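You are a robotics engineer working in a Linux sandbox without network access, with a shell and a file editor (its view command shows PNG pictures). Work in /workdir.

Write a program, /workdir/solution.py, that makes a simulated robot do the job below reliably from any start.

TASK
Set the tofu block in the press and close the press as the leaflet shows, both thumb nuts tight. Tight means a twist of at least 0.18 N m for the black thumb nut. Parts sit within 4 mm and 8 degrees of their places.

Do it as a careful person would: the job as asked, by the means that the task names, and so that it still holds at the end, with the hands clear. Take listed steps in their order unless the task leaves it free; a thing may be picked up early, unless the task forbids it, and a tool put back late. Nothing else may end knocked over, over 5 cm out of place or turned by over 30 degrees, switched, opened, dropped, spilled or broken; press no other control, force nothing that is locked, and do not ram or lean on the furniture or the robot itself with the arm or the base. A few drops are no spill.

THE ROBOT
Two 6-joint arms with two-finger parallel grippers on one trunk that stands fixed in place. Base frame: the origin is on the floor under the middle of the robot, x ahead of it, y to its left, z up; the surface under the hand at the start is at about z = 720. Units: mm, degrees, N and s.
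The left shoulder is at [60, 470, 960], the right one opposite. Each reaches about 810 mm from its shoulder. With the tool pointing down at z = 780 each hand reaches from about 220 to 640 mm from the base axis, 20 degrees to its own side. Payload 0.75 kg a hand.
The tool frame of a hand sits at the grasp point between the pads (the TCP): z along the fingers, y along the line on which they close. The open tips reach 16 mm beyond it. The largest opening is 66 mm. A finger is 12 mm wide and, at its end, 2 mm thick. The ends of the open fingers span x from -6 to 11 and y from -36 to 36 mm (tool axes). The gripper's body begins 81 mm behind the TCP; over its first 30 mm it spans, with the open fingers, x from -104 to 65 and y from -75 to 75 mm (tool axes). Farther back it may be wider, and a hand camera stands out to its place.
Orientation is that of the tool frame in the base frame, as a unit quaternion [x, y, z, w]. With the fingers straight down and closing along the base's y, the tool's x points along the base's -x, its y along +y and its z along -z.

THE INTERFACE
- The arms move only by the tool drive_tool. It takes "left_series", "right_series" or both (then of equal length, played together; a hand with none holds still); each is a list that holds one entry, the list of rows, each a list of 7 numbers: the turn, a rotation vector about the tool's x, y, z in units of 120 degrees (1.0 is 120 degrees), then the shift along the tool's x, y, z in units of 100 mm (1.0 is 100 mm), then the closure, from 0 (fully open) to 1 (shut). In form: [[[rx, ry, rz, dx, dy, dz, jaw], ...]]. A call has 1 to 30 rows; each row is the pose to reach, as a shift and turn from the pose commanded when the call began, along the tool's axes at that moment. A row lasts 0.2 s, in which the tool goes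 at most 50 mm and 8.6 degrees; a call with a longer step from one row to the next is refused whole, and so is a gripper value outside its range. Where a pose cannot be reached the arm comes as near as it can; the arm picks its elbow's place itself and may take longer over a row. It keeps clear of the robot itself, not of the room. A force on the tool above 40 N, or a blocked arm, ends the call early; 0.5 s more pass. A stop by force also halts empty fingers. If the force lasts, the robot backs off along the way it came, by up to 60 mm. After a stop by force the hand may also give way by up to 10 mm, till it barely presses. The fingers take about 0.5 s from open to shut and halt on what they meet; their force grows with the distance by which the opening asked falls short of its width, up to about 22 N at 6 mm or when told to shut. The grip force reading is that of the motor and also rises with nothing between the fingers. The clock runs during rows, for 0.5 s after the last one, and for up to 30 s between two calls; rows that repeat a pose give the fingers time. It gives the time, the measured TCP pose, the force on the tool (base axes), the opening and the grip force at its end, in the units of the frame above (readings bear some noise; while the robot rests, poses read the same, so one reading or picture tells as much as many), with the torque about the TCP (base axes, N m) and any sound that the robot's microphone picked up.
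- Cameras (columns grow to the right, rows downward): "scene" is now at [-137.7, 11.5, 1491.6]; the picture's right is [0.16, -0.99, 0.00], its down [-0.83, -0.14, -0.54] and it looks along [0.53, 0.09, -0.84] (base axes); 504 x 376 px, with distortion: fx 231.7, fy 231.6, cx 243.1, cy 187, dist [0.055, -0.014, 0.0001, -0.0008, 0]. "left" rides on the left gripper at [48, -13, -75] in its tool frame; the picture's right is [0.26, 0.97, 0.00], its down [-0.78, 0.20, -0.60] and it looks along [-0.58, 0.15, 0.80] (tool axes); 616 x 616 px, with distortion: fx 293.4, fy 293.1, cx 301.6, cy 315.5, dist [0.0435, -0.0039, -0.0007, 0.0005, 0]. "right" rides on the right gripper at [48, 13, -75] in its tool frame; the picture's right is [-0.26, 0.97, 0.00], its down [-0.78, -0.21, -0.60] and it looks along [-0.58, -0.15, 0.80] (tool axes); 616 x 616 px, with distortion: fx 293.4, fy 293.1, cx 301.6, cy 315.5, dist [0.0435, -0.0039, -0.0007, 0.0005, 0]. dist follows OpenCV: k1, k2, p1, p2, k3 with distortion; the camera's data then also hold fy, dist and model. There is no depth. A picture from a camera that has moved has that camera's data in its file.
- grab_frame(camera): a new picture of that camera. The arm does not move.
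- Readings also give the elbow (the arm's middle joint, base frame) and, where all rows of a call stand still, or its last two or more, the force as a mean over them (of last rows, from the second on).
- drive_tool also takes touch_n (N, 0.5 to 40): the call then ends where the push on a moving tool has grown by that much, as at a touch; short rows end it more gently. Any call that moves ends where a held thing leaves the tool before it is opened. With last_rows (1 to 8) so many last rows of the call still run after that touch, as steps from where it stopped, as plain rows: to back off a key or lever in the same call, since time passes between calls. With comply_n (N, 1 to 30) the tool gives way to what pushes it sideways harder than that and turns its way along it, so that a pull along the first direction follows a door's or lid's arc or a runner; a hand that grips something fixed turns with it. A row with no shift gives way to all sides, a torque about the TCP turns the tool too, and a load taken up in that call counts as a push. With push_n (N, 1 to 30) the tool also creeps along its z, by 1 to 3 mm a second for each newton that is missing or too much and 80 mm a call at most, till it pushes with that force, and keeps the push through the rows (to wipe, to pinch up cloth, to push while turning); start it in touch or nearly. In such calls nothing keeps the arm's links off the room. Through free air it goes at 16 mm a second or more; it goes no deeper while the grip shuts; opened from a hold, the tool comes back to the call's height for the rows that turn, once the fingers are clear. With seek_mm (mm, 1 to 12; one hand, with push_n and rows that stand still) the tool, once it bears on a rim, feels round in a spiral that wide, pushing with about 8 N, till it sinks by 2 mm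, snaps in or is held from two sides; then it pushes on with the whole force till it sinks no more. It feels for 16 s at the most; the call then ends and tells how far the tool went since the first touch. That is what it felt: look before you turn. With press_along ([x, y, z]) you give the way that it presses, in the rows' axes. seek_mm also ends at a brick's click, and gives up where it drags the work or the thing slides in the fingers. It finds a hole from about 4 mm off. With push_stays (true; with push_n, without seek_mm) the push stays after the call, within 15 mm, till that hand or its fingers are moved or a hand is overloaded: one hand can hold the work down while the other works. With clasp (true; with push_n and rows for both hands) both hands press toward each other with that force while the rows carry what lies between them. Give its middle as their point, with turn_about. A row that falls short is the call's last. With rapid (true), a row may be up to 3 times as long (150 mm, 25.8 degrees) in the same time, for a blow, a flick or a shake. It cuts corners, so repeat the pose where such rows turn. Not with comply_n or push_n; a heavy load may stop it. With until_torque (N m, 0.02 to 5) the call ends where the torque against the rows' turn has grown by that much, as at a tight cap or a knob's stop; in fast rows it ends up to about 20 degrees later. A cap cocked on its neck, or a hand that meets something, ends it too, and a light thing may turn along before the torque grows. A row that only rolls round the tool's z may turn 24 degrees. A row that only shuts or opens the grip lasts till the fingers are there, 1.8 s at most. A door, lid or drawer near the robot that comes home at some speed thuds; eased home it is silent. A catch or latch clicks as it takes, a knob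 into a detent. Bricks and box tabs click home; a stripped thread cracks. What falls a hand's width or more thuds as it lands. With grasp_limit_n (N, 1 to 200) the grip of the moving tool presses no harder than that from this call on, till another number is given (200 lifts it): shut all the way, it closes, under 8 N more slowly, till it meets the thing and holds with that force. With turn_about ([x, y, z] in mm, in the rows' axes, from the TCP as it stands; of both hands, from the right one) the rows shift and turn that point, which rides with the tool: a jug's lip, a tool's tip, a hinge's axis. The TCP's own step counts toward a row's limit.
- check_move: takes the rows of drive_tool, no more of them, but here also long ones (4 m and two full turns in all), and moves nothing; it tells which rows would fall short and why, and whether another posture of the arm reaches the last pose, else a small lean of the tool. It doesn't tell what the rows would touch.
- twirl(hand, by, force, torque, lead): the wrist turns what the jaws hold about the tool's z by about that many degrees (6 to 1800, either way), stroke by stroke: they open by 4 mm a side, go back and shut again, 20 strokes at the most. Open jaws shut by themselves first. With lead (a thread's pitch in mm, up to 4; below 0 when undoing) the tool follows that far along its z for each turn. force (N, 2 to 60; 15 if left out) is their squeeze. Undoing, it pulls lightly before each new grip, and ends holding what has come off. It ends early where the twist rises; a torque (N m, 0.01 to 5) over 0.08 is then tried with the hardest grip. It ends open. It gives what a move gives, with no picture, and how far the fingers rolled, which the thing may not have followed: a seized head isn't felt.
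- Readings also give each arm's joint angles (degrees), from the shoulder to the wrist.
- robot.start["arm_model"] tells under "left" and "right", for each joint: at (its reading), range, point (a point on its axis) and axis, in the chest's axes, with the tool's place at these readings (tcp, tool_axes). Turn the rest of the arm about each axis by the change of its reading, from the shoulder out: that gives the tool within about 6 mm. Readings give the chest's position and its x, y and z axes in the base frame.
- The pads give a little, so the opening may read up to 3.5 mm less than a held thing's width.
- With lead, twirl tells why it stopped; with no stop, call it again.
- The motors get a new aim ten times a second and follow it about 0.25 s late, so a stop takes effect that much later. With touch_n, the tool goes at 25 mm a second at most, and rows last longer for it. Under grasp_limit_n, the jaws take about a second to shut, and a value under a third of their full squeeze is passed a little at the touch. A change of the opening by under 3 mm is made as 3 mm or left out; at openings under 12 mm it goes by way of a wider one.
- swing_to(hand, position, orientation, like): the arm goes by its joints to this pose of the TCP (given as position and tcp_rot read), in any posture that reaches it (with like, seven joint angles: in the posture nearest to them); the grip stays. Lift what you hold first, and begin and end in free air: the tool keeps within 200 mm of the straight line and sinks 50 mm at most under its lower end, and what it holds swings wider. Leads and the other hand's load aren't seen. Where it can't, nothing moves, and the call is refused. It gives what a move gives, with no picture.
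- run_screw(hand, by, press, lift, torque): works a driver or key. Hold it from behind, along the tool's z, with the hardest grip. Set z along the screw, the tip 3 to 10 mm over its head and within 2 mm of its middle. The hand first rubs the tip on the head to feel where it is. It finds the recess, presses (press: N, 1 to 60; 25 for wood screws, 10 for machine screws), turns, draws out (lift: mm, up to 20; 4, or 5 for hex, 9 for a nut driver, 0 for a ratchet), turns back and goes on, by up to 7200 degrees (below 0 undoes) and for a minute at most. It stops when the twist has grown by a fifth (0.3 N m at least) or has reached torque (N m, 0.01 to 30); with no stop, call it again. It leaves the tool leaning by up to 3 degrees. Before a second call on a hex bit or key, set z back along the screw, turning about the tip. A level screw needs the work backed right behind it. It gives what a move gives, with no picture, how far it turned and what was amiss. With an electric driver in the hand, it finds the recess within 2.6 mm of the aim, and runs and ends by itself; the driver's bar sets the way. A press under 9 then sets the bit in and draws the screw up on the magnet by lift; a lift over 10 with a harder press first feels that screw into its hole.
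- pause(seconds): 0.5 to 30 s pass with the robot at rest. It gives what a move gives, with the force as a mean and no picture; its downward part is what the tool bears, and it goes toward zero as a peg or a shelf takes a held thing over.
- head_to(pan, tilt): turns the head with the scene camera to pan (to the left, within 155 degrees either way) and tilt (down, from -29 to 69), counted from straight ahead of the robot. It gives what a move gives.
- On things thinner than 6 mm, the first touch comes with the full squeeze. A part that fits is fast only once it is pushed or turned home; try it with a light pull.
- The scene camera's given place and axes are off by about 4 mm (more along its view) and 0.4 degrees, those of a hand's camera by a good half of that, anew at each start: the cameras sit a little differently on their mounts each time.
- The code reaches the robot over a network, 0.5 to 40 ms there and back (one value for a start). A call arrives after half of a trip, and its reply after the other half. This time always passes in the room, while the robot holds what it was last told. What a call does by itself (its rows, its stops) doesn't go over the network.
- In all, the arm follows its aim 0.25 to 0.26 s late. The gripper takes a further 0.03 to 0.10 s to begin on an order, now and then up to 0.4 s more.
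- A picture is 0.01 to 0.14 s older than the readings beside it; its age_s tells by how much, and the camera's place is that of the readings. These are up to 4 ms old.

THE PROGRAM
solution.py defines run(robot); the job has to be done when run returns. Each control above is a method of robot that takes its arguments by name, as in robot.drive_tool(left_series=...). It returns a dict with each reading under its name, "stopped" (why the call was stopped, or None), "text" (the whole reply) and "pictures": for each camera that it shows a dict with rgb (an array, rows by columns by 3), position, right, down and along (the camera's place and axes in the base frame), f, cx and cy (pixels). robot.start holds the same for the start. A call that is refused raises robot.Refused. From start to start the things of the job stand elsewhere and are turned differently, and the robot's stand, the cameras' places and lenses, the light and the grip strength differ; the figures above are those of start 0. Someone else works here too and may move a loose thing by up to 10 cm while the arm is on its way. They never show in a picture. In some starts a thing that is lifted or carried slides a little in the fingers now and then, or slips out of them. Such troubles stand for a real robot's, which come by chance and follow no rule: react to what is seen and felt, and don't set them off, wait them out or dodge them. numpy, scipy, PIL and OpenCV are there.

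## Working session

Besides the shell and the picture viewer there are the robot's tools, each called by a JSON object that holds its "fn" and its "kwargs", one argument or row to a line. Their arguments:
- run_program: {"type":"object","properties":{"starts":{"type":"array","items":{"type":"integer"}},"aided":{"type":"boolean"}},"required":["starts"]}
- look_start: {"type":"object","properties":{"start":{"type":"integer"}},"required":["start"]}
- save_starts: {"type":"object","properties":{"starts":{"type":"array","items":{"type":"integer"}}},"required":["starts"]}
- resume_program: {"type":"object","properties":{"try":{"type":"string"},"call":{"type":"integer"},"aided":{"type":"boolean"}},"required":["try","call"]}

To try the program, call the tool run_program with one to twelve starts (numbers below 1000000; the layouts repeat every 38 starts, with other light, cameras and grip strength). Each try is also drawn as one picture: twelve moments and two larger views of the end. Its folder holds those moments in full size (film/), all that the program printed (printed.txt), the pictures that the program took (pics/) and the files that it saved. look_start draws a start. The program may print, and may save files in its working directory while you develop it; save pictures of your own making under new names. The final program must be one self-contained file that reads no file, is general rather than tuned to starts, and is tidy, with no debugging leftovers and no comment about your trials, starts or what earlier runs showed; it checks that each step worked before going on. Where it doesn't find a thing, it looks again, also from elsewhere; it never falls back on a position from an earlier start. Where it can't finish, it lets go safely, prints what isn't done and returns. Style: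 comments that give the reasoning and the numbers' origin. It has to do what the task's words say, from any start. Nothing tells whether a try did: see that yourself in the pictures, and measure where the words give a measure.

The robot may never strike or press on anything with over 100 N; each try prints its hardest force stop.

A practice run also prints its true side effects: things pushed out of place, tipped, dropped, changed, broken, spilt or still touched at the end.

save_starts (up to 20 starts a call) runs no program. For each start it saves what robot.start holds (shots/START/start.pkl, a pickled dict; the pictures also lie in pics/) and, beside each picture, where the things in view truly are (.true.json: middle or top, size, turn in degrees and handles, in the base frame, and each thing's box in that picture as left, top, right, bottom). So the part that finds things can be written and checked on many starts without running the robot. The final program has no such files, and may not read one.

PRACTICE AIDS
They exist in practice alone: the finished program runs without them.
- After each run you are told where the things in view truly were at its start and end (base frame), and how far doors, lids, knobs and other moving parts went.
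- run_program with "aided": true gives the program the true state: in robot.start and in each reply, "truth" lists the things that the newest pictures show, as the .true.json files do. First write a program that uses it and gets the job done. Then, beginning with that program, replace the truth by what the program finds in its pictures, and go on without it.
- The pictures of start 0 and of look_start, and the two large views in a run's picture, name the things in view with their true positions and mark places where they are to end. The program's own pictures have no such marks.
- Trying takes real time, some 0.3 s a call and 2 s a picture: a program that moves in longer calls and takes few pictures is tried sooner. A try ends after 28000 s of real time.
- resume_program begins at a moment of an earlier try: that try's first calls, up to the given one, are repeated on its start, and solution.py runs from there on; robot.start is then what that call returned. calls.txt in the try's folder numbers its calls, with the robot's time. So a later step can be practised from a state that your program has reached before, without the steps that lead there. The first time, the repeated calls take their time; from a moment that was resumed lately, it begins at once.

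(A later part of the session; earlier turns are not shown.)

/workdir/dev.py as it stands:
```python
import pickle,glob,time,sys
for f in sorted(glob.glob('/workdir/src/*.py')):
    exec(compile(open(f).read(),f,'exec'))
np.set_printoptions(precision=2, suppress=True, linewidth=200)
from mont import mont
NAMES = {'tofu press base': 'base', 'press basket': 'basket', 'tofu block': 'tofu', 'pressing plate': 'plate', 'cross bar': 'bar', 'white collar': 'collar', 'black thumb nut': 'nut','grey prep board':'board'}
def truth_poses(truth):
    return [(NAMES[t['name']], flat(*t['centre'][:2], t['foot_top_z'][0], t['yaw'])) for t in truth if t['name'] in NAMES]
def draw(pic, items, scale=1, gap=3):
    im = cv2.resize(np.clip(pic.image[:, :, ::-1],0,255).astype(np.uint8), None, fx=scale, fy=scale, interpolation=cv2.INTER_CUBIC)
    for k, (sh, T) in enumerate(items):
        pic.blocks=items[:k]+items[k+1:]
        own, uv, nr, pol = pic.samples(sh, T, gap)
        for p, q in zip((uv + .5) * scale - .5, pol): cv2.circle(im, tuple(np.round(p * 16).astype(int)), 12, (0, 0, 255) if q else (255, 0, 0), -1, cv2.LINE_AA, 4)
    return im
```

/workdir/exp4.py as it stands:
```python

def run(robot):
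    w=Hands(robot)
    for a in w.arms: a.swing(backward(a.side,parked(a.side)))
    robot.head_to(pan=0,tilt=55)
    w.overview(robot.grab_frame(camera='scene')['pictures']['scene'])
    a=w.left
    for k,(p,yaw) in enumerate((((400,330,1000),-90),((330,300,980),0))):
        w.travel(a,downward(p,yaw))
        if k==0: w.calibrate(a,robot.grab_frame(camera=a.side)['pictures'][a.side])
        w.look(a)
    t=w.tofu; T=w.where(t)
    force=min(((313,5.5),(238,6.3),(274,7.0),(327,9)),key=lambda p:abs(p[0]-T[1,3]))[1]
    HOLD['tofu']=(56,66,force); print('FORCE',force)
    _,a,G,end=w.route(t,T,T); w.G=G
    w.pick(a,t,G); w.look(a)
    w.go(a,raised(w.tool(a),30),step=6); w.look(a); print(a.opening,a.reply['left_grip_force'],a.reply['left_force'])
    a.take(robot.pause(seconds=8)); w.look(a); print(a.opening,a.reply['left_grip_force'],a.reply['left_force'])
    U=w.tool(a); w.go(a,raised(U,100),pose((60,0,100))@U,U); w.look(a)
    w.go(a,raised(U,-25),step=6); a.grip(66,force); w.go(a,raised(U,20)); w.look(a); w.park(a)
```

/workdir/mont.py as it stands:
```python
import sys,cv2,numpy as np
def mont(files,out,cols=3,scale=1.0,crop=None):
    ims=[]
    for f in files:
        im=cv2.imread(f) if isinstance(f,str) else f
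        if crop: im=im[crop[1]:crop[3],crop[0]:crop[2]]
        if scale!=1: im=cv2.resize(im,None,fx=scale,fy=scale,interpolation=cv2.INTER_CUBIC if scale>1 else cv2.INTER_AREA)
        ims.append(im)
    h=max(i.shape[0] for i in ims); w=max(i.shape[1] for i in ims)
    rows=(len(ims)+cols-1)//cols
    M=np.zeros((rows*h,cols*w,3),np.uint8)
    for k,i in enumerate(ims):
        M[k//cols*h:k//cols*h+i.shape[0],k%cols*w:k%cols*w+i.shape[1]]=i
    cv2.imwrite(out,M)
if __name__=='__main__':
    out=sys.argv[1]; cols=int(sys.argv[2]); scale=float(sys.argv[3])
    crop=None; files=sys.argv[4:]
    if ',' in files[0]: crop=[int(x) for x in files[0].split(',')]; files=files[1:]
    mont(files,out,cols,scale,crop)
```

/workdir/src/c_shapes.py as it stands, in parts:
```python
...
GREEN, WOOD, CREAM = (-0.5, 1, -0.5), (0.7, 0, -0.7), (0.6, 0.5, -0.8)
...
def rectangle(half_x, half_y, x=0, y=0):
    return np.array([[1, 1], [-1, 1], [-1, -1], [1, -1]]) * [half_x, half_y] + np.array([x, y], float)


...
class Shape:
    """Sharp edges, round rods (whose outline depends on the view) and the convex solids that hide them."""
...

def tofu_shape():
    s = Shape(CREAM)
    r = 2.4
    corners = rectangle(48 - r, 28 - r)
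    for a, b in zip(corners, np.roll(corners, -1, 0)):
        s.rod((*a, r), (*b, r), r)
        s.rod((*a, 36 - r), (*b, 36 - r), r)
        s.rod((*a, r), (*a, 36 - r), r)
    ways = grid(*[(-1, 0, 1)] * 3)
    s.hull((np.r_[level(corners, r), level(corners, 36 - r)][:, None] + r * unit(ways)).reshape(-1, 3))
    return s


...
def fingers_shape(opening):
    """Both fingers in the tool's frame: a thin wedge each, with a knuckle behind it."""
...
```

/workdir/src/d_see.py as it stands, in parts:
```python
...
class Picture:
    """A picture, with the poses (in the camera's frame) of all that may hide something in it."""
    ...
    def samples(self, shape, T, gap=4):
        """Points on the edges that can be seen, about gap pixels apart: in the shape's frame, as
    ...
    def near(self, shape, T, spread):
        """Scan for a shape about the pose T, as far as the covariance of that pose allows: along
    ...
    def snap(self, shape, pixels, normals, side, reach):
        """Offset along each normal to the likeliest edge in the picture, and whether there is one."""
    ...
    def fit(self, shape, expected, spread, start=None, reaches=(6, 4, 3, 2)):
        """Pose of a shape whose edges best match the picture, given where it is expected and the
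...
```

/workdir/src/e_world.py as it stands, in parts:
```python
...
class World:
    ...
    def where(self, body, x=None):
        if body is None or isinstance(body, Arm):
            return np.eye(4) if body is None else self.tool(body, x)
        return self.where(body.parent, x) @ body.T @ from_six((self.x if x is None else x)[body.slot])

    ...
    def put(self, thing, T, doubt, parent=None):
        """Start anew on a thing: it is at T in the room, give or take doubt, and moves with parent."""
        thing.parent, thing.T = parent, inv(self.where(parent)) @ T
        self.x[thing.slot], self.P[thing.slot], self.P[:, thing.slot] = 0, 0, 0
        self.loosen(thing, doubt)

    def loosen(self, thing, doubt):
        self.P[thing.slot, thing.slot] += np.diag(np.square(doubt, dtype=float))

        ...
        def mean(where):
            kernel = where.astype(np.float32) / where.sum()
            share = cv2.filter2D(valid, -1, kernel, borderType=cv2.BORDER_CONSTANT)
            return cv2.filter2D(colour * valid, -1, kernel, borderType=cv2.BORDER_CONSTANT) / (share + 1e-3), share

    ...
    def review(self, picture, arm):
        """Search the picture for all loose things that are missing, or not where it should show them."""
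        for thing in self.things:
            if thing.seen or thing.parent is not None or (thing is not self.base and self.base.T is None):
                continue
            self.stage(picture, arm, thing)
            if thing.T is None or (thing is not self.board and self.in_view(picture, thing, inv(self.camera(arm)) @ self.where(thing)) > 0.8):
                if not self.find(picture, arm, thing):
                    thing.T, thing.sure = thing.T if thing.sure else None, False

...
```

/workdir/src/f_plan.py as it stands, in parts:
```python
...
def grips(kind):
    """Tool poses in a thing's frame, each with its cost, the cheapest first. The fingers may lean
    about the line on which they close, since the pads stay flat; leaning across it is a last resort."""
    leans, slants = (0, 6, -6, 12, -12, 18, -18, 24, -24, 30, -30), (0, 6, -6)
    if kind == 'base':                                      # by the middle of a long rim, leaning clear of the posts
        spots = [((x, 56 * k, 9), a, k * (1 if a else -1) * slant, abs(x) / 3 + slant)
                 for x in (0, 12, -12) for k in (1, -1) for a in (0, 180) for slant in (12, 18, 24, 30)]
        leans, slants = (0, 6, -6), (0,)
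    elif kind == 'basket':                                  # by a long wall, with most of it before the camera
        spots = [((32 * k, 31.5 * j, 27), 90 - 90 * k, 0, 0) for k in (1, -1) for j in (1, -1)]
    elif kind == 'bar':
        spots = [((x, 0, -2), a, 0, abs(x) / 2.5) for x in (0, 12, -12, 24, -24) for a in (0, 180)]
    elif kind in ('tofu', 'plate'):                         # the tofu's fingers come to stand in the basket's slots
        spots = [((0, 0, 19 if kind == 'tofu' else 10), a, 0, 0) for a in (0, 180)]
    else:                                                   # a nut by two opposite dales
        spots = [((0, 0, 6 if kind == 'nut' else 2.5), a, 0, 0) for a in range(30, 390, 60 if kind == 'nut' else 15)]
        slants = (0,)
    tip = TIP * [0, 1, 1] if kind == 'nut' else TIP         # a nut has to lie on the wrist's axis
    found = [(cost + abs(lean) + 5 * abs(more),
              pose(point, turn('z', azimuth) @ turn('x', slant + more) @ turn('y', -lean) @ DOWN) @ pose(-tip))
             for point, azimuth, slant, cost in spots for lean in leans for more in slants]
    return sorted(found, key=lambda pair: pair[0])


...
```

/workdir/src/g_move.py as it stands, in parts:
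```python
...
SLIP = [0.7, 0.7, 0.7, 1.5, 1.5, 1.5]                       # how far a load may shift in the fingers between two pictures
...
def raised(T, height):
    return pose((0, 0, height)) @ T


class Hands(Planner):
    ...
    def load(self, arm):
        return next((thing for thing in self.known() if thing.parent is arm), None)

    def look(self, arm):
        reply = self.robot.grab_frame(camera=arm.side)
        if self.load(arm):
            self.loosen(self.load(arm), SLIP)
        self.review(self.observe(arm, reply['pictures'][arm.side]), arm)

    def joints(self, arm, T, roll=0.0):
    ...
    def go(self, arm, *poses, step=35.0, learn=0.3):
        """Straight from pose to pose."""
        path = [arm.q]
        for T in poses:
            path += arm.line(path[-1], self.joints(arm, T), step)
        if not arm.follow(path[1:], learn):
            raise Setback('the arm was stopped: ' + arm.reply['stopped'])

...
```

{"fn": "run_program", "kwargs": {
  "starts": [0,1,2,6],
  "aided": true
}}

```text
start 0: the program crashed; ended at 44 s after 25 calls; force stops 0; side effects: none; picture: runs/014_start0/film.png
truly, at the start (base frame, mm): press basket middle [526.0, 248.0, 752.0], turned 97.0 degrees; tofu block middle [319.0, 313.0, 747.0], turned 51.0 degrees; pressing plate middle [298.0, 106.0, 743.0], turned -117.0 degrees; cross bar middle [437.0, -205.0, 745.0], turned -90.0 degrees; white collar middle [387.0, -370.0, 725.0], turned -101.0 degrees; white collar middle [361.0, -273.0, 734.0], turned 171.0 degrees; black thumb nut middle [309.0, -34.0, 740.0], turned -139.0 degrees; black thumb nut middle [294.0, -255.0, 740.0], turned -162.0 degrees; grey prep board middle [407.0, 20.0, 729.0], turned -90.0 degrees;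 tofu press base middle [487.0, 20.0, 782.0], turned -90.0 degrees
truly, at the end (base frame, mm): press basket middle [526.0, 248.0, 752.0], turned 97.0 degrees; tofu block middle [328.0, 313.0, 747.0], turned 52.0 degrees; pressing plate middle [298.0, 106.0, 743.0], turned -117.0 degrees; cross bar middle [437.0, -205.0, 745.0], turned -90.0 degrees; white collar middle [387.0, -370.0, 725.0], turned -101.0 degrees; white collar middle [361.0, -273.0, 734.0], turned 171.0 degrees; black thumb nut middle [309.0, -34.0, 740.0], turned -139.0 degrees; black thumb nut middle [294.0, -255.0, 740.0], turned -162.0 degrees; black sign middle [268.0, -565.0, 762.0], turned -90.0 degrees; red pusher middle [342.0, 590.0, 763.0], turned -90.0 degrees; sign foot middle [267.0, -565.0, 731.0], turned -90.0 degrees; grey prep board middle [407.0, 20.0, 729.0], turned -90.0 degrees; toothpick cup middle [267.0, -670.0, 755.0], turned 90.0 degrees; tofu press base middle [487.0, 20.0, 782.0], turned -90.0 degrees; green napkin middle [471.0, -605.0, 738.0], its own corners [[543.0, -727.0, 721.0], [516.0, -637.0, 721.0], [410.0, -557.0, 722.0], [541.0, -621.0, 721.0]], 21% lying open; black wiper cage middle [362.0, 700.0, 750.0], turned -90.0 degrees
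  pic0 [7] l z1003 base0.64! boar0.77 plat0.96 tofu0.96 nut0.91 coll0.24!
  pic1 [9] l z985 base0.99 boar0.88 plat0.89 tofu1.00
FORCE 5.5
  pic2 [11] l z826 boar0.99 tofu1.00
  pic3 [14] l z790 boar0.99 tofu0.99
   settle [-0.56  0.49  0.07] z 0.3
   sink [-0.62  1.05  0.89]
   gripped 49.9 4.4
  pic4 [18] l z764 boar0.99 tofu0.68 | held [ 0.5  3.3  0.2  0.9 -0.1 -0. ] rel [292.  167.5   0.8 -38.1   0.2] true [294. 169.   0. -38.]
  pic5 [20] l z795 boar0.99 tofu0.70 | held [ 0.6  4.3 -2.1  0.5 -0.7  0.2] rel [291.1 165.3  29.2 -37.8   0.9] true [293. 167.  28. -38.]
48.0 3.0 [-0.1, -0.2, -3.5]
  pic6 [22] l z797 boar1.00 tofu0.69 | held [ 0.6  4.1 -2.4  0.3 -0.4  0.1] rel [290.4 162.9  31.1 -37.9   0.9] true [293. 165.  30. -38.]
48.0 3.1 [1.2, -0.1, -4.6]
  pic7 [24] l z796 boar1.00 tofu0.01! | held [ 0.6  4.1 -2.4  0.3 -0.4  0.1] rel [291.8 163.3  30.4 -38.2   0.8] true [293. 159.   0. -38.]
   [25] drive_tool STOPPED: stopped in row 1 (left hand): the held thing left the tool; the commanded pose is now the measured one
calls 25 pics 8 sim 44 real 69
Traceback (most recent call last):
  File "solution.py", line 1217, in run
    try: _run(spy)
         ~~~~^^^^^
  File "solution.py", line 1173, in run
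    w.go(a,raised(U,-25),step=6); a.grip(66,force); w.go(a,raised(U,20)); w.look(a); w.park(a)
    ~~~~^^^^^^^^^^^^^^^^^^^^^^^^
  File "solution.py", line 1062, in go
    raise Setback('the arm was stopped: ' + arm.reply['stopped'])
<run_path>.Setback: the arm was stopped: stopped in row 1 (left hand): the held thing left the tool; the commanded pose is now the measured one

start 1: the program crashed; ended at 30 s after 19 calls; force stops 0; side effects: none; picture: runs/014_start1/film.png
truly, at the start (base frame, mm): press basket middle [459.0, 257.0, 752.0], turned -56.0 degrees; tofu block middle [293.0, 238.0, 747.0], turned -109.0 degrees; pressing plate middle [358.0, 57.0, 743.0], turned -71.0 degrees; cross bar middle [437.0, -205.0, 745.0], turned -90.0 degrees; white collar middle [251.0, -188.0, 734.0], turned -118.0 degrees; white collar middle [362.0, -65.0, 734.0], turned -70.0 degrees; black thumb nut middle [248.0, -290.0, 740.0], turned -14.0 degrees; black thumb nut middle [359.0, -286.0, 740.0], turned -53.0 degrees; grey prep board middle [407.0, 20.0, 729.0], turned -90.0 degrees; tofu press base middle [487.0, 20.0, 782.0], turned -90.0 degrees; black sign middle [268.0, -565.0, 762.0], turned -90.0 degrees; sign foot middle [267.0, -565.0, 731.0], turned -90.0 degrees; tofu press leaflet middle [721.0, -41.0, 853.0], turned -92.0 degrees
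truly, at the end (base frame, mm): press basket middle [459.0, 257.0, 752.0], turned -56.0 degrees; tofu block middle [295.0, 238.0, 747.0], turned -109.0 degrees; pressing plate middle [358.0, 57.0, 743.0], turned -71.0 degrees; cross bar middle [437.0, -205.0, 745.0], turned -90.0 degrees; white collar middle [251.0, -188.0, 734.0], turned -118.0 degrees; white collar middle [362.0, -65.0, 734.0], turned -70.0 degrees; black thumb nut middle [248.0, -290.0, 740.0], turned -14.0 degrees; black thumb nut middle [359.0, -286.0, 740.0], turned -53.0 degrees; grey prep board middle [407.0, 20.0, 729.0], turned -90.0 degrees; black sign middle [268.0, -565.0, 762.0], turned -90.0 degrees; tofu press base middle [487.0, 20.0, 782.0], turned -90.0 degrees; sign foot middle [267.0, -565.0, 731.0], turned -90.0 degrees; toothpick cup middle [267.0, -670.0, 755.0], turned 90.0 degrees; green napkin middle [471.0, -605.0, 738.0], its own corners [[544.0, -727.0, 721.0], [516.0, -637.0, 721.0], [410.0, -557.0, 722.0], [541.0, -621.0, 721.0]], 21% lying open; red pusher middle [342.0, 590.0, 763.0], turned -90.0 degrees
  pic0 [7] l z1001 base0.82 boar0.77 plat0.94 tofu0.95 bask0.97
  pic1 [9] l z984 base0.99 boar1.00 plat0.86 tofu1.00 bask0.97
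FORCE 6.3
  pic2 [11] l z828 boar0.56! bar0.99 plat0.98 tofu0.99 bask0.96 nut0.83 nut0.95 coll0.76
  pic3 [14] l z790 boar0.55! bar0.94 plat0.98 tofu0.97 nut0.78 nut0.93 coll0.77
   settle [-0.01 -0.59 -0.11] z 1.2
   sink [ 0.66  0.49 -0.55]
   gripped 49.6 3.7
  pic4 [18] l z762 boar0.55! plat1.00 tofu0.71 nut0.97 nut0.99 coll0.69 | held [ 0.9  3.3  1.8  0.3 -0.3  0.1] rel [220.1 197.2   0.2 -18.4   0.3] true [219. 194.   0. -18.]
   [19] drive_tool STOPPED: stopped in row 6 (left hand): the held thing left the tool; the commanded pose is now the measured one
calls 19 pics 5 sim 30 real 45
Traceback (most recent call last):
  File "solution.py", line 1217, in run
    try: _run(spy)
         ~~~~^^^^^
  File "solution.py", line 1170, in run
    w.go(a,raised(w.tool(a),30),step=6); w.look(a); print(a.opening,a.reply['left_grip_force'],a.reply['left_force'])
    ~~~~^^^^^^^^^^^^^^^^^^^^^^^^^^^^^^^
  File "solution.py", line 1062, in go
    raise Setback('the arm was stopped: ' + arm.reply['stopped'])
<run_path>.Setback: the arm was stopped: stopped in row 6 (left hand): the held thing left the tool; the commanded pose is now the measured one

start 2: the program ran to its end; ended at 54 s after 30 calls; force stops 0; side effects: none; picture: runs/014_start2/film.png
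truly, at the start (base frame, mm): press basket middle [492.0, 259.0, 752.0], turned -13.0 degrees; tofu block middle [281.0, 274.0, 747.0], turned 88.0 degrees; pressing plate middle [282.0, 103.0, 743.0], turned -20.0 degrees; cross bar middle [437.0, -205.0, 745.0], turned -90.0 degrees; white collar middle [502.0, 159.0, 734.0], turned 72.0 degrees; white collar middle [360.0, -3.0, 734.0], turned -144.0 degrees; black thumb nut middle [362.0, -184.0, 740.0], turned 75.0 degrees; black thumb nut middle [252.0, -305.0, 740.0], turned 135.0 degrees; grey prep board middle [407.0, 20.0, 729.0], turned -90.0 degrees; tofu press base middle [487.0, 20.0, 782.0], turned -90.0 degrees
truly, at the end (base frame, mm): press basket middle [492.0, 259.0, 752.0], turned -13.0 degrees; tofu block middle [286.0, 271.0, 747.0], turned 88.0 degrees; pressing plate middle [282.0, 103.0, 743.0], turned -20.0 degrees; cross bar middle [437.0, -205.0, 745.0], turned -90.0 degrees; white collar middle [502.0, 159.0, 734.0], turned 72.0 degrees; white collar middle [360.0, -3.0, 734.0], turned -144.0 degrees; black thumb nut middle [362.0, -184.0, 740.0], turned 75.0 degrees; black thumb nut middle [252.0, -305.0, 740.0], turned 135.0 degrees; black sign middle [268.0, -565.0, 762.0], turned -90.0 degrees; sign foot middle [267.0, -565.0, 731.0], turned -90.0 degrees; red pusher middle [342.0, 590.0, 763.0], turned -90.0 degrees; toothpick cup middle [267.0, -670.0, 755.0], turned 90.0 degrees; green napkin middle [471.0, -605.0, 738.0], its own corners [[543.0, -727.0, 721.0], [516.0, -637.0, 721.0], [410.0, -557.0, 722.0], [541.0, -621.0, 721.0]], 21% lying open; black wiper cage middle [362.0, 700.0, 750.0], turned -90.0 degrees; cone strainer middle [497.0, 690.0, 756.0], turned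 -90.0 degrees
  pic0 [7] l z1001 base0.69! boar0.61! plat0.92 tofu0.99 bask0.14! nut0.95 coll0.67!
  pic1 [9] l z984 base0.99 boar0.87 plat0.95 tofu0.97 bask0.45!
FORCE 7.0
  pic2 [11] l z824 base0.69 boar0.43! bar0.99 plat0.92 tofu1.00 nut0.73 nut0.87 coll0.72
  pic3 [14] l z789 base0.73 boar0.52! bar0.90 plat0.94 tofu0.99 nut0.70 nut0.84 coll0.67
   settle [0.52 0.31 0.24] z -0.4
   sink [-0.56  1.07  0.13]
   gripped 48.8 4.8
  pic4 [18] l z763 base0.80 boar0.54! bar0.98 plat0.93 tofu0.70 nut0.75 nut0.83 coll0.70 | held [-0.3 -3.7  0.9 -0.1  0.2  0.1] rel [255.5 203.5  -0.1  -1.9   0.2] true [254. 206.   0.  -2.]
  pic5 [20] l z794 base0.92 boar0.47! bar0.88 plat0.97 tofu0.67 nut0.70 nut0.92 coll0.80 | held [-0.2 -5.1 -0.4 -0.2 -0.5 -0. ] rel [254.1 200.1  29.5  -1.6   0.5] true [253. 205.  28.  -1.]
46.0 6.2 [-0.2, 0.2, -4.5]
  pic6 [22] l z796 base0.71 boar0.50! bar0.93 plat0.95 tofu0.68 nut0.77 nut0.86 coll0.77 | held [-0.3 -5.  -0.7  0.1 -0.1  0. ] rel [252.1 198.1  31.3  -1.5   0.6] true [251. 203.  30.  -1.]
46.0 5.7 [1.0, -0.7, -4.2]
  pic7 [24] l z796 base0.75 boar0.49! bar0.93 plat0.95 tofu0.69 nut0.76 nut0.84 coll0.77 | held [-0.3 -5.  -0.8  0.1  0.   0. ] rel [252.4 197.6  31.2  -1.7   0.6] true [251. 202.  30.  -2.]
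  pic8 [28] l z817 base0.69 boar0.44! bar0.98 plat0.91 tofu0.45! nut0.81 nut0.88 coll0.72 | held [-0.3 -5.  -0.8  0.1  0.   0. ] rel [252.  197.5  52.5  -1.1   0.7] true [251. 201.   0.  -2.]
calls 30 pics 9 sim 54 real 78

start 6: the program crashed; ended at 27 s after 18 calls; force stops 0; side effects: press tofu is still touched; picture: runs/014_start6/film.png
truly, at the start (base frame, mm): press basket middle [484.0, 286.0, 752.0], turned -99.0 degrees; tofu block middle [326.0, 327.0, 747.0], turned -128.0 degrees; pressing plate middle [304.0, 128.0, 743.0], turned 12.0 degrees; cross bar middle [437.0, -205.0, 745.0], turned -90.0 degrees; white collar middle [257.0, 229.0, 734.0], turned -140.0 degrees; white collar middle [346.0, -50.0, 734.0], turned -163.0 degrees; black thumb nut middle [497.0, -193.0, 740.0], turned -163.0 degrees; black thumb nut middle [355.0, -365.0, 731.0], turned 165.0 degrees; grey prep board middle [407.0, 20.0, 729.0], turned -90.0 degrees; tofu press base middle [487.0, 20.0, 782.0], turned -90.0 degrees
truly, at the end (base frame, mm): press basket middle [484.0, 286.0, 752.0], turned -99.0 degrees; tofu block middle [328.0, 325.0, 747.0], turned -128.0 degrees; pressing plate middle [304.0, 128.0, 743.0], turned 12.0 degrees; cross bar middle [437.0, -205.0, 745.0], turned -90.0 degrees; white collar middle [257.0, 229.0, 734.0], turned -140.0 degrees; white collar middle [346.0, -50.0, 734.0], turned -164.0 degrees; black thumb nut middle [497.0, -193.0, 740.0], turned -163.0 degrees; black thumb nut middle [355.0, -365.0, 731.0], turned 165.0 degrees; red pusher middle [342.0, 590.0, 763.0], turned -90.0 degrees; black sign middle [268.0, -565.0, 762.0], turned -90.0 degrees; sign foot middle [267.0, -565.0,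 731.0], turned -90.0 degrees; grey prep board middle [407.0, 20.0, 729.0], turned -90.0 degrees; tofu press base middle [487.0, 20.0, 782.0], turned -90.0 degrees; toothpick cup middle [267.0, -670.0, 755.0], turned 90.0 degrees; green napkin middle [471.0, -605.0, 738.0], its own corners [[543.0, -727.0, 721.0], [516.0, -637.0, 721.0], [410.0, -557.0, 722.0], [541.0, -621.0, 721.0]], 21% lying open; black wiper cage middle [362.0, 700.0, 750.0], turned -90.0 degrees
  pic0 [7] l z1002 base0.53! boar0.79 plat0.98 tofu0.93 bask0.28! nut0.92 coll0.89
  pic1 [9] l z986 boar0.95 plat0.88 tofu0.99 bask0.41! coll0.81
FORCE 9
  pic2 [11] l z830 boar0.99 tofu0.96 bask0.46!
  pic3 [14] l z789 boar0.98 tofu0.99
   settle [-1.07  0.28  0.01] z -0.3
   sink [ 0.51 -0.98 -0.33]
   gripped 46.4 6.5
calls 18 pics 5 sim 27 real 41
Traceback (most recent call last):
  File "solution.py", line 1217, in run
    try: _run(spy)
         ~~~~^^^^^
  File "solution.py", line 1169, in run
    w.pick(a,t,G); w.look(a)
                   ~~~~~~^^^
  File "solution.py", line 1049, in look
    self.review(self.observe(arm, reply['pictures'][arm.side]), arm)
                ~~~~~~~~~~~~^^^^^^^^^^^^^^^^^^^^^^^^^^^^^^^^^^
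  File "solution.py", line 1202, in observe
    t=held[0]; E=inv(self.where(self.base))@self.where(t); s+=' | held %s rel %s'%(to_six(inv(getattr(self,'G',np.eye(4))@np.eye(4))@inv(t.T)).round(1),np.r_[E[:3,3],wrap(yaw_of(E),180),tilt_of(E)].round(1))
                     ~~~~~~~~~~^^^^^^^^^^^
  File "solution.py", line 694, in where
    return self.where(body.parent, x) @ body.T @ from_six((self.x if x is None else x)[body.slot])
           ~~~~~~~~~~~~~~~~~~~~~~~~~~~^~~~~~~~
ValueError: matmul: Input operand 1 does not have enough dimensions (has 0, gufunc core with signature (n?,k),(k,m?)->(n?,m?) requires 1)
```

```bash
cd /workdir; python3 show.py 014_start2 3 1.3 "[3,4,5,6,7,8]" 1 100,100,530,616
```

```text
(no output)
```

View /workdir/v/a.png

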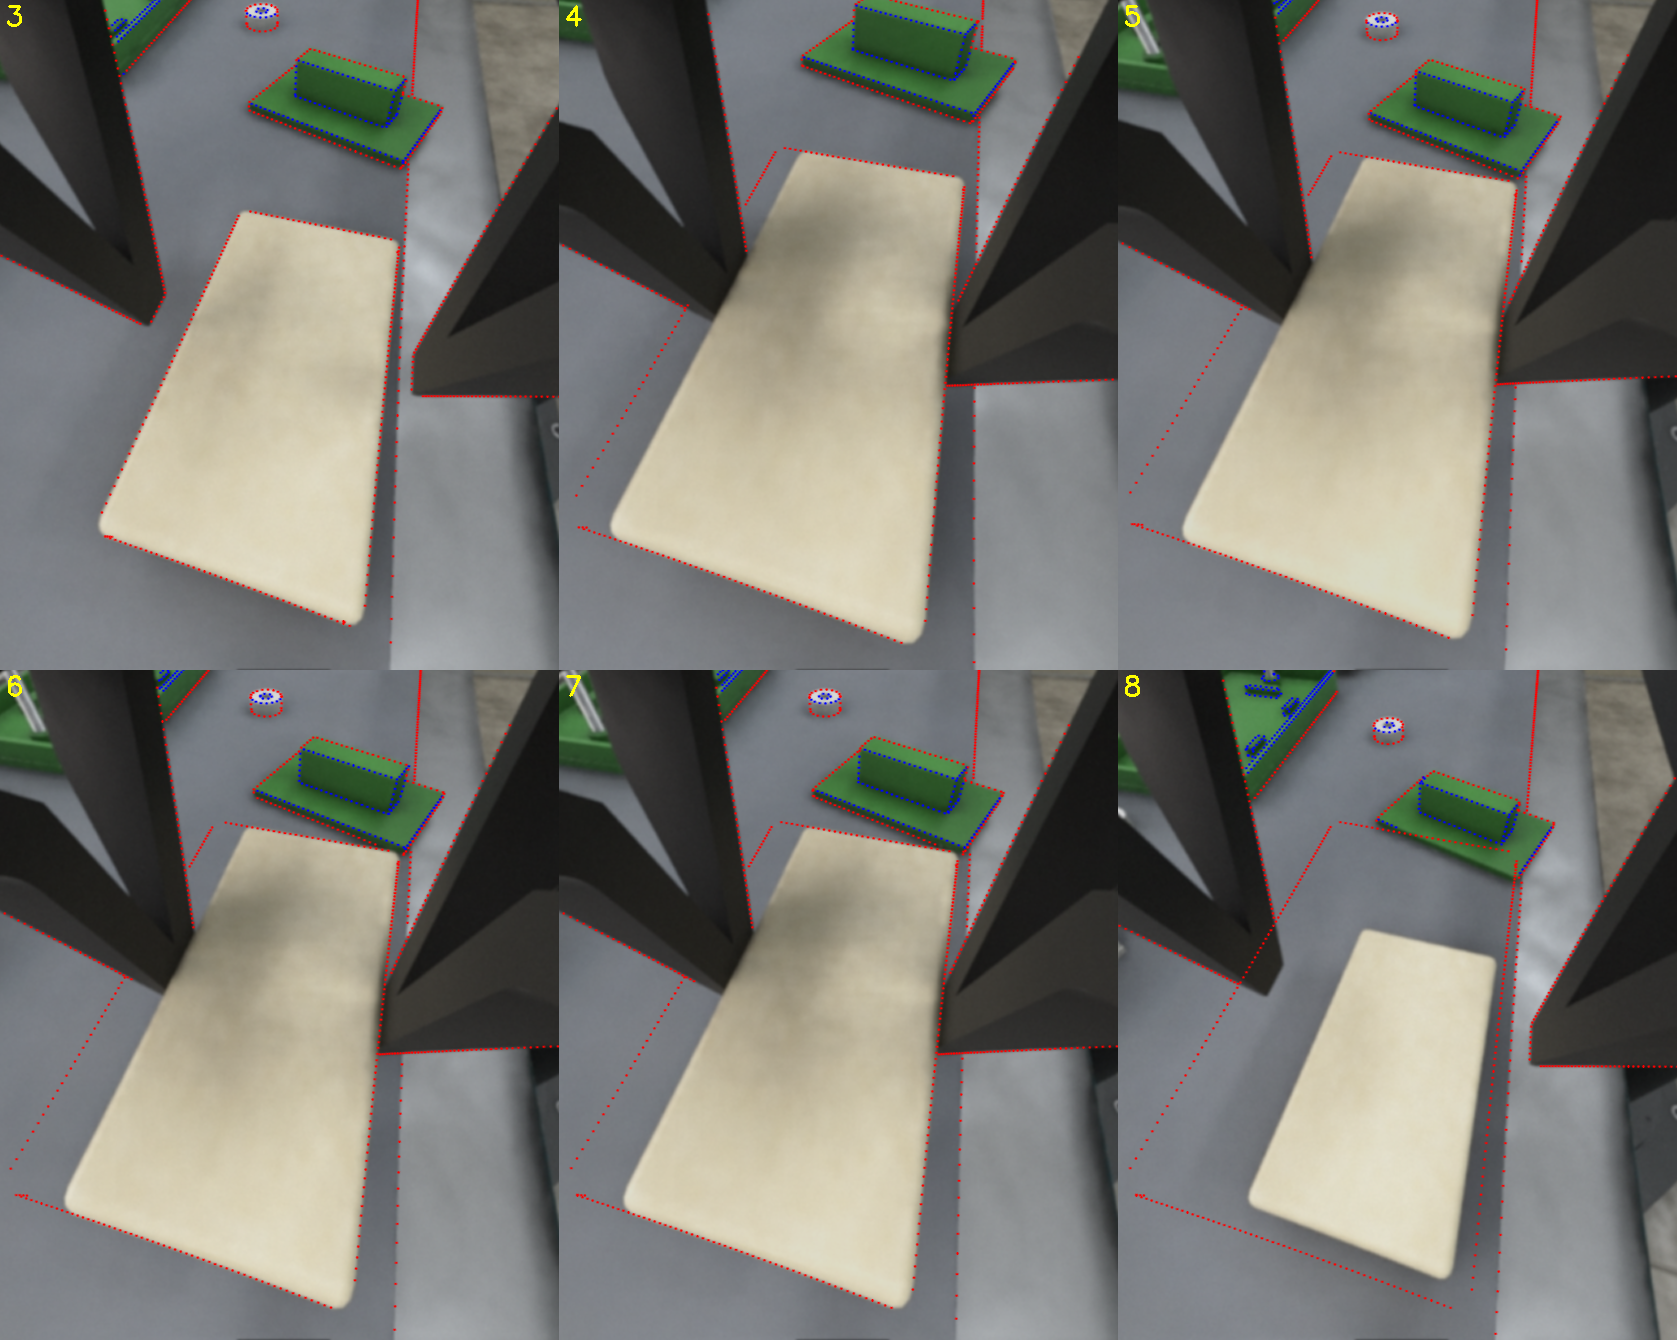

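```bash
cd /workdir; python3 - <<'E'
s=open('src/c_shapes.py').read()
s=s.replace('''def tofu_shape():
    s = Shape(CREAM)
    r = 2.4
    corners = rectangle(48 - r, 28 - r)''','''def tofu_shape(width=56):
    s = Shape(CREAM)
    r = 2.4
    corners = rectangle(48 - r, width / 2 - r)''')
open('src/c_shapes.py','w').write(s)
s=open('src/g_move.py').read()
s=s.replace('''            self.loosen(self.load(arm), SLIP)
''','''            self.loosen(self.load(arm), SLIP)
        self.tofu.shape = tofu_shape(min(56, arm.opening + 1) if self.tofu.parent is arm else 56)     # it squashes
''')
open('src/g_move.py','w').write(s)
s=open('src/f_plan.py').read()
s=s.replace("19 if kind == 'tofu'","15 if kind == 'tofu'")
open('src/f_plan.py','w').write(s)
s=open('src/e_world.py').read()
s=s.replace("thing.T, thing.sure = thing.T if thing.sure else None, False","thing.T, thing.sure = thing.T if thing.sure or thing is self.base else None, False")
open('src/e_world.py','w').write(s)
s=open('exp4.py').read()
s=s.replace("((313,5.5),(238,6.3),(274,7.0),(327,9))","((313,7),(238,8.5),(274,11),(327,200))").replace("w.go(a,raised(U,20)); w.look(a)","w.put(t,w.where(t),[4,4,4,3,3,3]); w.go(a,raised(U,20)); w.look(a)").replace("seconds=8","seconds=4")
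open('exp4.py','w').write(s)
E
./mk.sh exp4.py devlog.py
```

```text
(no output)
```

{"fn": "run_program", "kwargs": {
  "starts": [0,1,2,6],
  "aided": true
}}

```text
start 0: the program ran to its end; ended at 50 s after 29 calls; force stops 0; side effects: none; picture: runs/015_start0/film.png
truly, at the start (base frame, mm): press basket middle [526.0, 248.0, 752.0], turned 97.0 degrees; tofu block middle [319.0, 313.0, 747.0], turned 51.0 degrees; pressing plate middle [298.0, 106.0, 743.0], turned -117.0 degrees; cross bar middle [437.0, -205.0, 745.0], turned -90.0 degrees; white collar middle [387.0, -370.0, 725.0], turned -101.0 degrees; white collar middle [361.0, -273.0, 734.0], turned 171.0 degrees; black thumb nut middle [309.0, -34.0, 740.0], turned -139.0 degrees; black thumb nut middle [294.0, -255.0, 740.0], turned -162.0 degrees; grey prep board middle [407.0, 20.0, 729.0], turned -90.0 degrees; tofu press base middle [487.0, 20.0, 782.0], turned -90.0 degrees
truly, at the end (base frame, mm): press basket middle [526.0, 248.0, 752.0], turned 97.0 degrees; tofu block middle [320.0, 313.0, 747.0], turned 52.0 degrees; pressing plate middle [298.0, 106.0, 743.0], turned -117.0 degrees; cross bar middle [437.0, -205.0, 745.0], turned -90.0 degrees; white collar middle [387.0, -370.0, 725.0], turned -101.0 degrees; white collar middle [361.0, -273.0, 734.0], turned 171.0 degrees; black thumb nut middle [309.0, -34.0, 740.0], turned -139.0 degrees; black thumb nut middle [294.0, -255.0, 740.0], turned -162.0 degrees; black sign middle [268.0, -565.0, 762.0], turned -90.0 degrees; red pusher middle [342.0, 590.0, 763.0], turned -90.0 degrees; sign foot middle [267.0, -565.0, 731.0], turned -90.0 degrees; toothpick cup middle [267.0, -670.0, 755.0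], turned 90.0 degrees; green napkin middle [471.0, -605.0, 738.0], its own corners [[543.0, -727.0, 721.0], [516.0, -637.0, 721.0], [410.0, -557.0, 722.0], [541.0, -621.0, 721.0]], 21% lying open; black wiper cage middle [362.0, 700.0, 750.0], turned -90.0 degrees; cone strainer middle [497.0, 690.0, 756.0], turned -90.0 degrees
  pic0 [7] l z1004 base0.58! boar0.77 plat0.97 tofu0.96 nut0.91 coll0.28!
  pic1 [9] l z986 base0.99 boar0.88 plat0.86 tofu1.00
FORCE 7
  pic2 [11] l z825 boar1.00 tofu1.00
  pic3 [14] l z789 boar0.99 tofu1.00
   settle [-0.52  0.34  0.08] z -0.1
   sink [-0.74  0.33  1.09]
   gripped 48.3 5.0
  pic4 [18] l z760 boar0.99 tofu0.85 | held [ 0.9 -0.5 -0.5 -3.   0.3 -0.1] rel [293.1 168.7  -0.1 -38.1   3.3] true [293. 169.   0. -38.]
  pic5 [20] l z791 boar0.99 tofu0.69 | held [ 1.2 -1.1 -1.8 -3.4 -2.9 -0.1] rel [292.5 167.8  29.  -38.4   4.9] true [294. 166.  25. -38.]
45.8 5.4 [0.2, 0.0, -3.5]
  pic6 [22] l z792 boar1.00 tofu0.72 | held [ 1.2 -1.  -2.5 -1.5 -2.9 -0.1] rel [292.1 167.4  29.6 -38.4   3.6] true [293. 165.  26. -38.]
45.8 5.5 [0.1, 0.5, -3.8]
  pic7 [24] l z791 boar1.00 tofu0.72 | held [ 1.2 -0.9 -2.5 -0.4 -2.9 -0.1] rel [293.6 169.   29.  -38.4   3. ] true [294. 166.  25. -38.]
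  pic8 [28] l z814 boar1.00 tofu0.93
calls 29 pics 9 sim 50 real 79

start 1: the program ran to its end; ended at 49 s after 30 calls; force stops 0; side effects: none; picture: runs/015_start1/film.png
truly, at the start (base frame, mm): press basket middle [459.0, 257.0, 752.0], turned -56.0 degrees; tofu block middle [293.0, 238.0, 747.0], turned -109.0 degrees; pressing plate middle [358.0, 57.0, 743.0], turned -71.0 degrees; cross bar middle [437.0, -205.0, 745.0], turned -90.0 degrees; white collar middle [251.0, -188.0, 734.0], turned -118.0 degrees; white collar middle [362.0, -65.0, 734.0], turned -70.0 degrees; black thumb nut middle [248.0, -290.0, 740.0], turned -14.0 degrees; black thumb nut middle [359.0, -286.0, 740.0], turned -53.0 degrees; grey prep board middle [407.0, 20.0, 729.0], turned -90.0 degrees; tofu press base middle [487.0, 20.0, 782.0], turned -90.0 degrees; black sign middle [268.0, -565.0, 762.0], turned -90.0 degrees; sign foot middle [267.0, -565.0, 731.0], turned -90.0 degrees; tofu press leaflet middle [721.0, -41.0, 853.0], turned -92.0 degrees
truly, at the end (base frame, mm): press basket middle [459.0, 257.0, 752.0], turned -56.0 degrees; tofu block middle [293.0, 236.0, 747.0], turned -108.0 degrees; pressing plate middle [358.0, 57.0, 743.0], turned -71.0 degrees; cross bar middle [437.0, -205.0, 745.0], turned -90.0 degrees; white collar middle [251.0, -188.0, 734.0], turned -118.0 degrees; white collar middle [362.0, -65.0, 734.0], turned -70.0 degrees; black thumb nut middle [248.0, -290.0, 740.0], turned -14.0 degrees; black thumb nut middle [359.0, -286.0, 740.0], turned -53.0 degrees; black sign middle [268.0, -565.0, 762.0], turned -90.0 degrees; red pusher middle [342.0, 590.0, 763.0], turned -90.0 degrees; sign foot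 middle [267.0, -565.0, 731.0], turned -90.0 degrees; toothpick cup middle [267.0, -670.0, 755.0], turned 90.0 degrees; green napkin middle [471.0, -605.0, 738.0], its own corners [[544.0, -727.0, 721.0], [516.0, -637.0, 721.0], [410.0, -557.0, 722.0], [541.0, -621.0, 721.0]], 21% lying open; black wiper cage middle [362.0, 700.0, 750.0], turned -90.0 degrees; cone strainer middle [497.0, 690.0, 756.0], turned -90.0 degrees
  pic0 [7] l z1001 base0.85 boar0.77 plat0.91 tofu0.94 bask0.97
  pic1 [9] l z984 base0.99 boar1.00 plat0.90 tofu1.00 bask0.97
FORCE 8.5
  pic2 [11] l z826 boar0.53! bar1.00 plat1.00 tofu0.99 bask0.95 nut0.76 nut0.91 coll0.76
  pic3 [14] l z790 boar0.58! bar0.94 plat0.98 tofu0.97 nut0.79 nut0.86 coll0.80
   settle [-0.53 -0.55 -0.16] z 0.8
   sink [ 1.13  0.5  -0.64]
   gripped 47.2 5.8
  pic4 [18] l z759 boar0.56! plat1.00 tofu0.90 nut0.89 nut0.87 coll0.64 | held [ 0.8 -0.5  0.4 -3.3 -0.2  0.1] rel [219.8 195.1  -0.5 -18.5   3.5] true [218. 193.   0. -19.]
  pic5 [20] l z788 boar0.52! plat1.00 tofu0.88 nut0.82 nut0.88 coll0.74 | held [ 0.8 -0.4  0.5 -3.1 -0.3  0.1] rel [219.6 194.9  28.7 -18.4   3.5] true [218. 193.  29. -19.]
45.9 6.1 [0.1, -0.1, -4.0]
  pic6 [22] l z789 boar0.53! plat1.00 tofu0.88 nut0.82 nut0.85 coll0.75 | held [ 0.8 -0.5  0.4 -3.3 -0.4  0.2] rel [218.2 193.7  29.9 -18.3   3.4] true [216. 192.  30. -19.]
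45.9 6.1 [0.7, -0.2, -4.5]
  pic7 [24] l z789 boar0.55! plat1.00 tofu0.90 nut0.82 nut0.88 coll0.78 | held [ 0.9 -0.5  0.4 -3.3 -0.4  0.2] rel [219.7 194.2  29.5 -18.6   3.5] true [218. 192.  29. -19.]
  pic8 [28] l z811 boar0.60! bar1.00 plat0.98 tofu0.96 bask0.98 nut0.87 nut0.87 coll0.79
calls 30 pics 9 sim 49 real 75

start 2: the program ran to its end; ended at 50 s after 30 calls; force stops 0; side effects: press tofu broken; picture: runs/015_start2/film.png
truly, at the start (base frame, mm): press basket middle [492.0, 259.0, 752.0], turned -13.0 degrees; tofu block middle [281.0, 274.0, 747.0], turned 88.0 degrees; pressing plate middle [282.0, 103.0, 743.0], turned -20.0 degrees; cross bar middle [437.0, -205.0, 745.0], turned -90.0 degrees; white collar middle [502.0, 159.0, 734.0], turned 72.0 degrees; white collar middle [360.0, -3.0, 734.0], turned -144.0 degrees; black thumb nut middle [362.0, -184.0, 740.0], turned 75.0 degrees; black thumb nut middle [252.0, -305.0, 740.0], turned 135.0 degrees; grey prep board middle [407.0, 20.0, 729.0], turned -90.0 degrees; tofu press base middle [487.0, 20.0, 782.0], turned -90.0 degrees
truly, at the end (base frame, mm): press basket middle [492.0, 259.0, 752.0], turned -13.0 degrees; tofu block middle [283.0, 272.0, 747.0], turned 88.0 degrees; pressing plate middle [282.0, 103.0, 743.0], turned -20.0 degrees; cross bar middle [437.0, -205.0, 745.0], turned -90.0 degrees; white collar middle [502.0, 159.0, 734.0], turned 72.0 degrees; white collar middle [360.0, -3.0, 734.0], turned -144.0 degrees; black thumb nut middle [362.0, -184.0, 740.0], turned 75.0 degrees; black thumb nut middle [252.0, -305.0, 740.0], turned 135.0 degrees; black sign middle [268.0, -565.0, 762.0], turned -90.0 degrees; sign foot middle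 [267.0, -565.0, 731.0], turned -90.0 degrees; red pusher middle [342.0, 590.0, 763.0], turned -90.0 degrees; toothpick cup middle [267.0, -670.0, 755.0], turned 90.0 degrees; green napkin middle [471.0, -605.0, 738.0], its own corners [[543.0, -727.0, 721.0], [516.0, -637.0, 721.0], [410.0, -557.0, 722.0], [541.0, -621.0, 721.0]], 21% lying open; black wiper cage middle [362.0, 700.0, 750.0], turned -90.0 degrees; cone strainer middle [497.0, 690.0, 756.0], turned -90.0 degrees
  pic0 [7] l z1003 base0.67! boar0.63! plat0.96 tofu0.99 bask0.93 nut0.92 coll0.69!
  pic1 [9] l z984 base1.00 boar0.93 plat0.94 tofu0.98 bask0.98
FORCE 11
  pic2 [11] l z825 base0.69 boar0.42! bar0.97 plat0.92 tofu0.99 bask0.99 nut0.72 nut0.80 coll0.77
  pic3 [14] l z789 base0.75 boar0.51! bar0.91 plat0.95 tofu0.99 bask0.96 nut0.73 nut0.78 coll0.62
   settle [0.6  0.33 0.  ] z -0.4
   sink [-1.2   1.6   0.05]
   gripped 46.2 8.3
  pic4 [18] l z759 base0.75 boar0.37! bar0.96 plat0.91 tofu0.89 nut0.89 coll0.72 | held [ 1.3 -0.4  0.2 -3.   0.2  0.2] rel [255.6 208.3  -0.6  -1.9   2.8] true [254. 206.   0.  -2.]
  pic5 [20] l z789 base0.75 boar0.51! bar0.90 plat0.95 tofu0.89 bask0.94 nut0.73 nut0.88 coll0.77 | held [ 1.2 -0.4 -0.2 -3.6  0.3  0.1] rel [255.2 207.9  29.   -2.1   3.5] true [254. 206.  30.  -2.]
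42.2 8.8 [-1.8, 0.0, -5.0]
  pic6 [22] l z791 base0.76 boar0.47! bar0.92 plat0.94 tofu0.90 bask0.92 nut0.74 nut0.86 coll0.75 | held [ 1.3 -0.3  0.1 -3.2  0.3  0. ] rel [253.4 206.6  31.2  -2.1   2.9] true [252. 205.  31.  -2.]
41.2 9.4 [0.5, -0.8, -5.2]
  pic7 [24] l z791 base0.79 boar0.45! bar0.89 plat0.93 tofu0.90 bask1.00 nut0.78 nut0.87 coll0.70 | held [ 1.3 -0.4 -0.2 -3.7  0.3  0.1] rel [254.8 206.1  30.6  -2.2   3.5] true [253. 204.  31.  -2.]
  pic8 [28] l z813 base0.70 boar0.44! bar0.96 plat0.95 tofu0.90 bask0.97 nut0.72 nut0.91 coll0.81
calls 30 pics 9 sim 50 real 82

start 6: the program ran to its end; ended at 46 s after 30 calls; force stops 0; side effects: press tofu broken; picture: runs/015_start6/film.png
truly, at the start (base frame, mm): press basket middle [484.0, 286.0, 752.0], turned -99.0 degrees; tofu block middle [326.0, 327.0, 747.0], turned -128.0 degrees; pressing plate middle [304.0, 128.0, 743.0], turned 12.0 degrees; cross bar middle [437.0, -205.0, 745.0], turned -90.0 degrees; white collar middle [257.0, 229.0, 734.0], turned -140.0 degrees; white collar middle [346.0, -50.0, 734.0], turned -163.0 degrees; black thumb nut middle [497.0, -193.0, 740.0], turned -163.0 degrees; black thumb nut middle [355.0, -365.0, 731.0], turned 165.0 degrees; grey prep board middle [407.0, 20.0, 729.0], turned -90.0 degrees; tofu press base middle [487.0, 20.0, 782.0], turned -90.0 degrees
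truly, at the end (base frame, mm): press basket middle [484.0, 286.0, 752.0], turned -99.0 degrees; tofu block middle [327.0, 324.0, 747.0], turned -129.0 degrees; pressing plate middle [304.0, 128.0, 743.0], turned 12.0 degrees; cross bar middle [437.0, -205.0, 745.0], turned -90.0 degrees; white collar middle [257.0, 229.0, 734.0], turned -140.0 degrees; white collar middle [346.0, -50.0, 734.0], turned -163.0 degrees; black thumb nut middle [497.0, -193.0, 740.0], turned -163.0 degrees; black thumb nut middle [355.0, -365.0, 731.0], turned 165.0 degrees; black sign middle [268.0, -565.0, 762.0], turned -90.0 degrees; red pusher middle [342.0, 590.0, 763.0], turned -90.0 degrees; sign foot middle [267.0, -565.0, 731.0], turned -90.0 degrees; toothpick cup middle [267.0, -670.0, 755.0], turned 90.0 degrees; green napkin middle [471.0, -605.0, 738.0], its own corners [[543.0, -727.0, 721.0], [516.0, -637.0, 721.0], [410.0, -557.0, 722.0], [541.0, -621.0, 721.0]], 21% lying open; black wiper cage middle [362.0, 700.0, 750.0], turned -90.0 degrees; cone strainer middle [497.0, 690.0, 756.0], turned -90.0 degrees
  pic0 [7] l z1002 base0.54! boar0.78 plat0.94 tofu0.93 bask0.20! nut0.92 coll0.92
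  pic1 [9] l z985 base0.99 boar0.93 plat0.85 tofu0.99 bask0.99 coll0.82
FORCE 200
  pic2 [11] l z829 boar0.99 tofu0.97 bask0.95
  pic3 [14] l z790 boar0.98 tofu0.99
   settle [-1.42 -0.58 -0.1 ] z 0.3
   settle [ 0.3  -0.48 -0.31] z 0.1
   sink [ 0.04  0.64 -0.9 ]
   gripped 29.4 23.0
  pic4 [19] l z758 boar0.97 tofu0.85 | held [-0.8 -0.   1.1 -0.7  0.6 -0.1] rel [307.7 162.4  -0.8 -38.5   1.6] true [308. 162.   0. -38.]
  pic5 [21] l z788 boar0.99 tofu0.91 bask1.00 | held [-0.7 -0.   1.8  0.4  0.7 -0.2] rel [308.1 163.3  29.9 -38.7   1.1] true [308. 163.  30. -38.]
20.0 28.6 [-1.0, -0.2, -4.8]
  pic6 [23] l z790 boar0.99 tofu0.91 bask1.00 | held [-0.7  0.1  2.1  0.7  0.6 -0.1] rel [307.3 161.6  31.9 -38.6   1. ] true [307. 161.  31. -38.]
20.0 29.1 [-1.2, -0.5, -4.8]
  pic7 [25] l z786 boar0.99 tofu0.92 bask1.00 | held [-0.7  0.1  2.   0.7  0.6 -0.1] rel [306.3 164.8  28.2 -38.5   1.2] true [306. 164.  28. -38.]
  pic8 [29] l z809 boar1.00 tofu0.52! bask1.00
calls 30 pics 9 sim 46 real 77
```

```bash
cd /workdir; cat > t14.py <<'E'
from dev import *
def width(l):
    pic=Picture(dict(l['pic'],rgb=cv2.imdecode(l['pic']['rgb'],1))); pic.blocks=[(fingers_shape(l['opening']),l['tool'])]
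    T=[T for k,T in l['poses'] if k=='tofu'][0]; best=[]
    for wd in np.arange(38,58,0.5):
        sh=tofu_shape(wd); S=np.diag([3,5,4,.3,.3,2.])**2
        st=pic.near(sh,T,S); r=st is not None and pic.fit(sh,T,S,st)
        if r:
            own,px,nr,side=pic.samples(sh,r[0],3); off,f=pic.snap(sh,px,nr,side,4)
            best.append((np.mean(np.minimum(np.where(f,off,2)**2,4)[side!=0]),wd))
    return min(best)
if __name__=='__main__':
  for d in sorted(glob.glob(f'runs/{sys.argv[1]}*/log.pkl')):
    log=pickle.load(open(d,'rb')); print(d,[(i,log[i]['opening'],'%.2f %.1f'%width(log[i])) for i in eval(sys.argv[2]) if i<len(log)])
E
python3 t14.py 015 "[3,6,8]"; python3 t14.py 014_start2 "[3,6]"
```

```text
runs/015_start0/log.pkl [(3, 65.9, '0.07 56.0'), (6, 45.8, '0.84 43.5'), (8, 65.9, '0.19 55.5')]
runs/015_start1/log.pkl [(3, 65.9, '0.12 56.0'), (6, 45.9, '0.52 46.0'), (8, 65.9, '0.14 55.5')]
runs/015_start2/log.pkl [(3, 66.0, '0.07 56.0'), (6, 41.2, '0.38 42.0'), (8, 66.0, '0.31 54.0')]
runs/015_start6/log.pkl [(3, 65.9, '0.09 56.0'), (6, 20.0, '1.66 39.0'), (8, 65.9, '1.52 57.0')]
runs/014_start2/log.pkl [(3, 66.0, '0.05 56.0'), (6, 46.0, '0.17 46.0')]
```

```bash
cd /workdir; for s in 0 1 2; do python3 show.py 015_start$s 2 0.9 "[6,8]" 0 100,180,530,616; cp v/a.png v/b$s.png; done; python3 mont.py v/a.png 2 1 v/b0.png v/b1.png v/b2.png
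```

```text
(no output)
```

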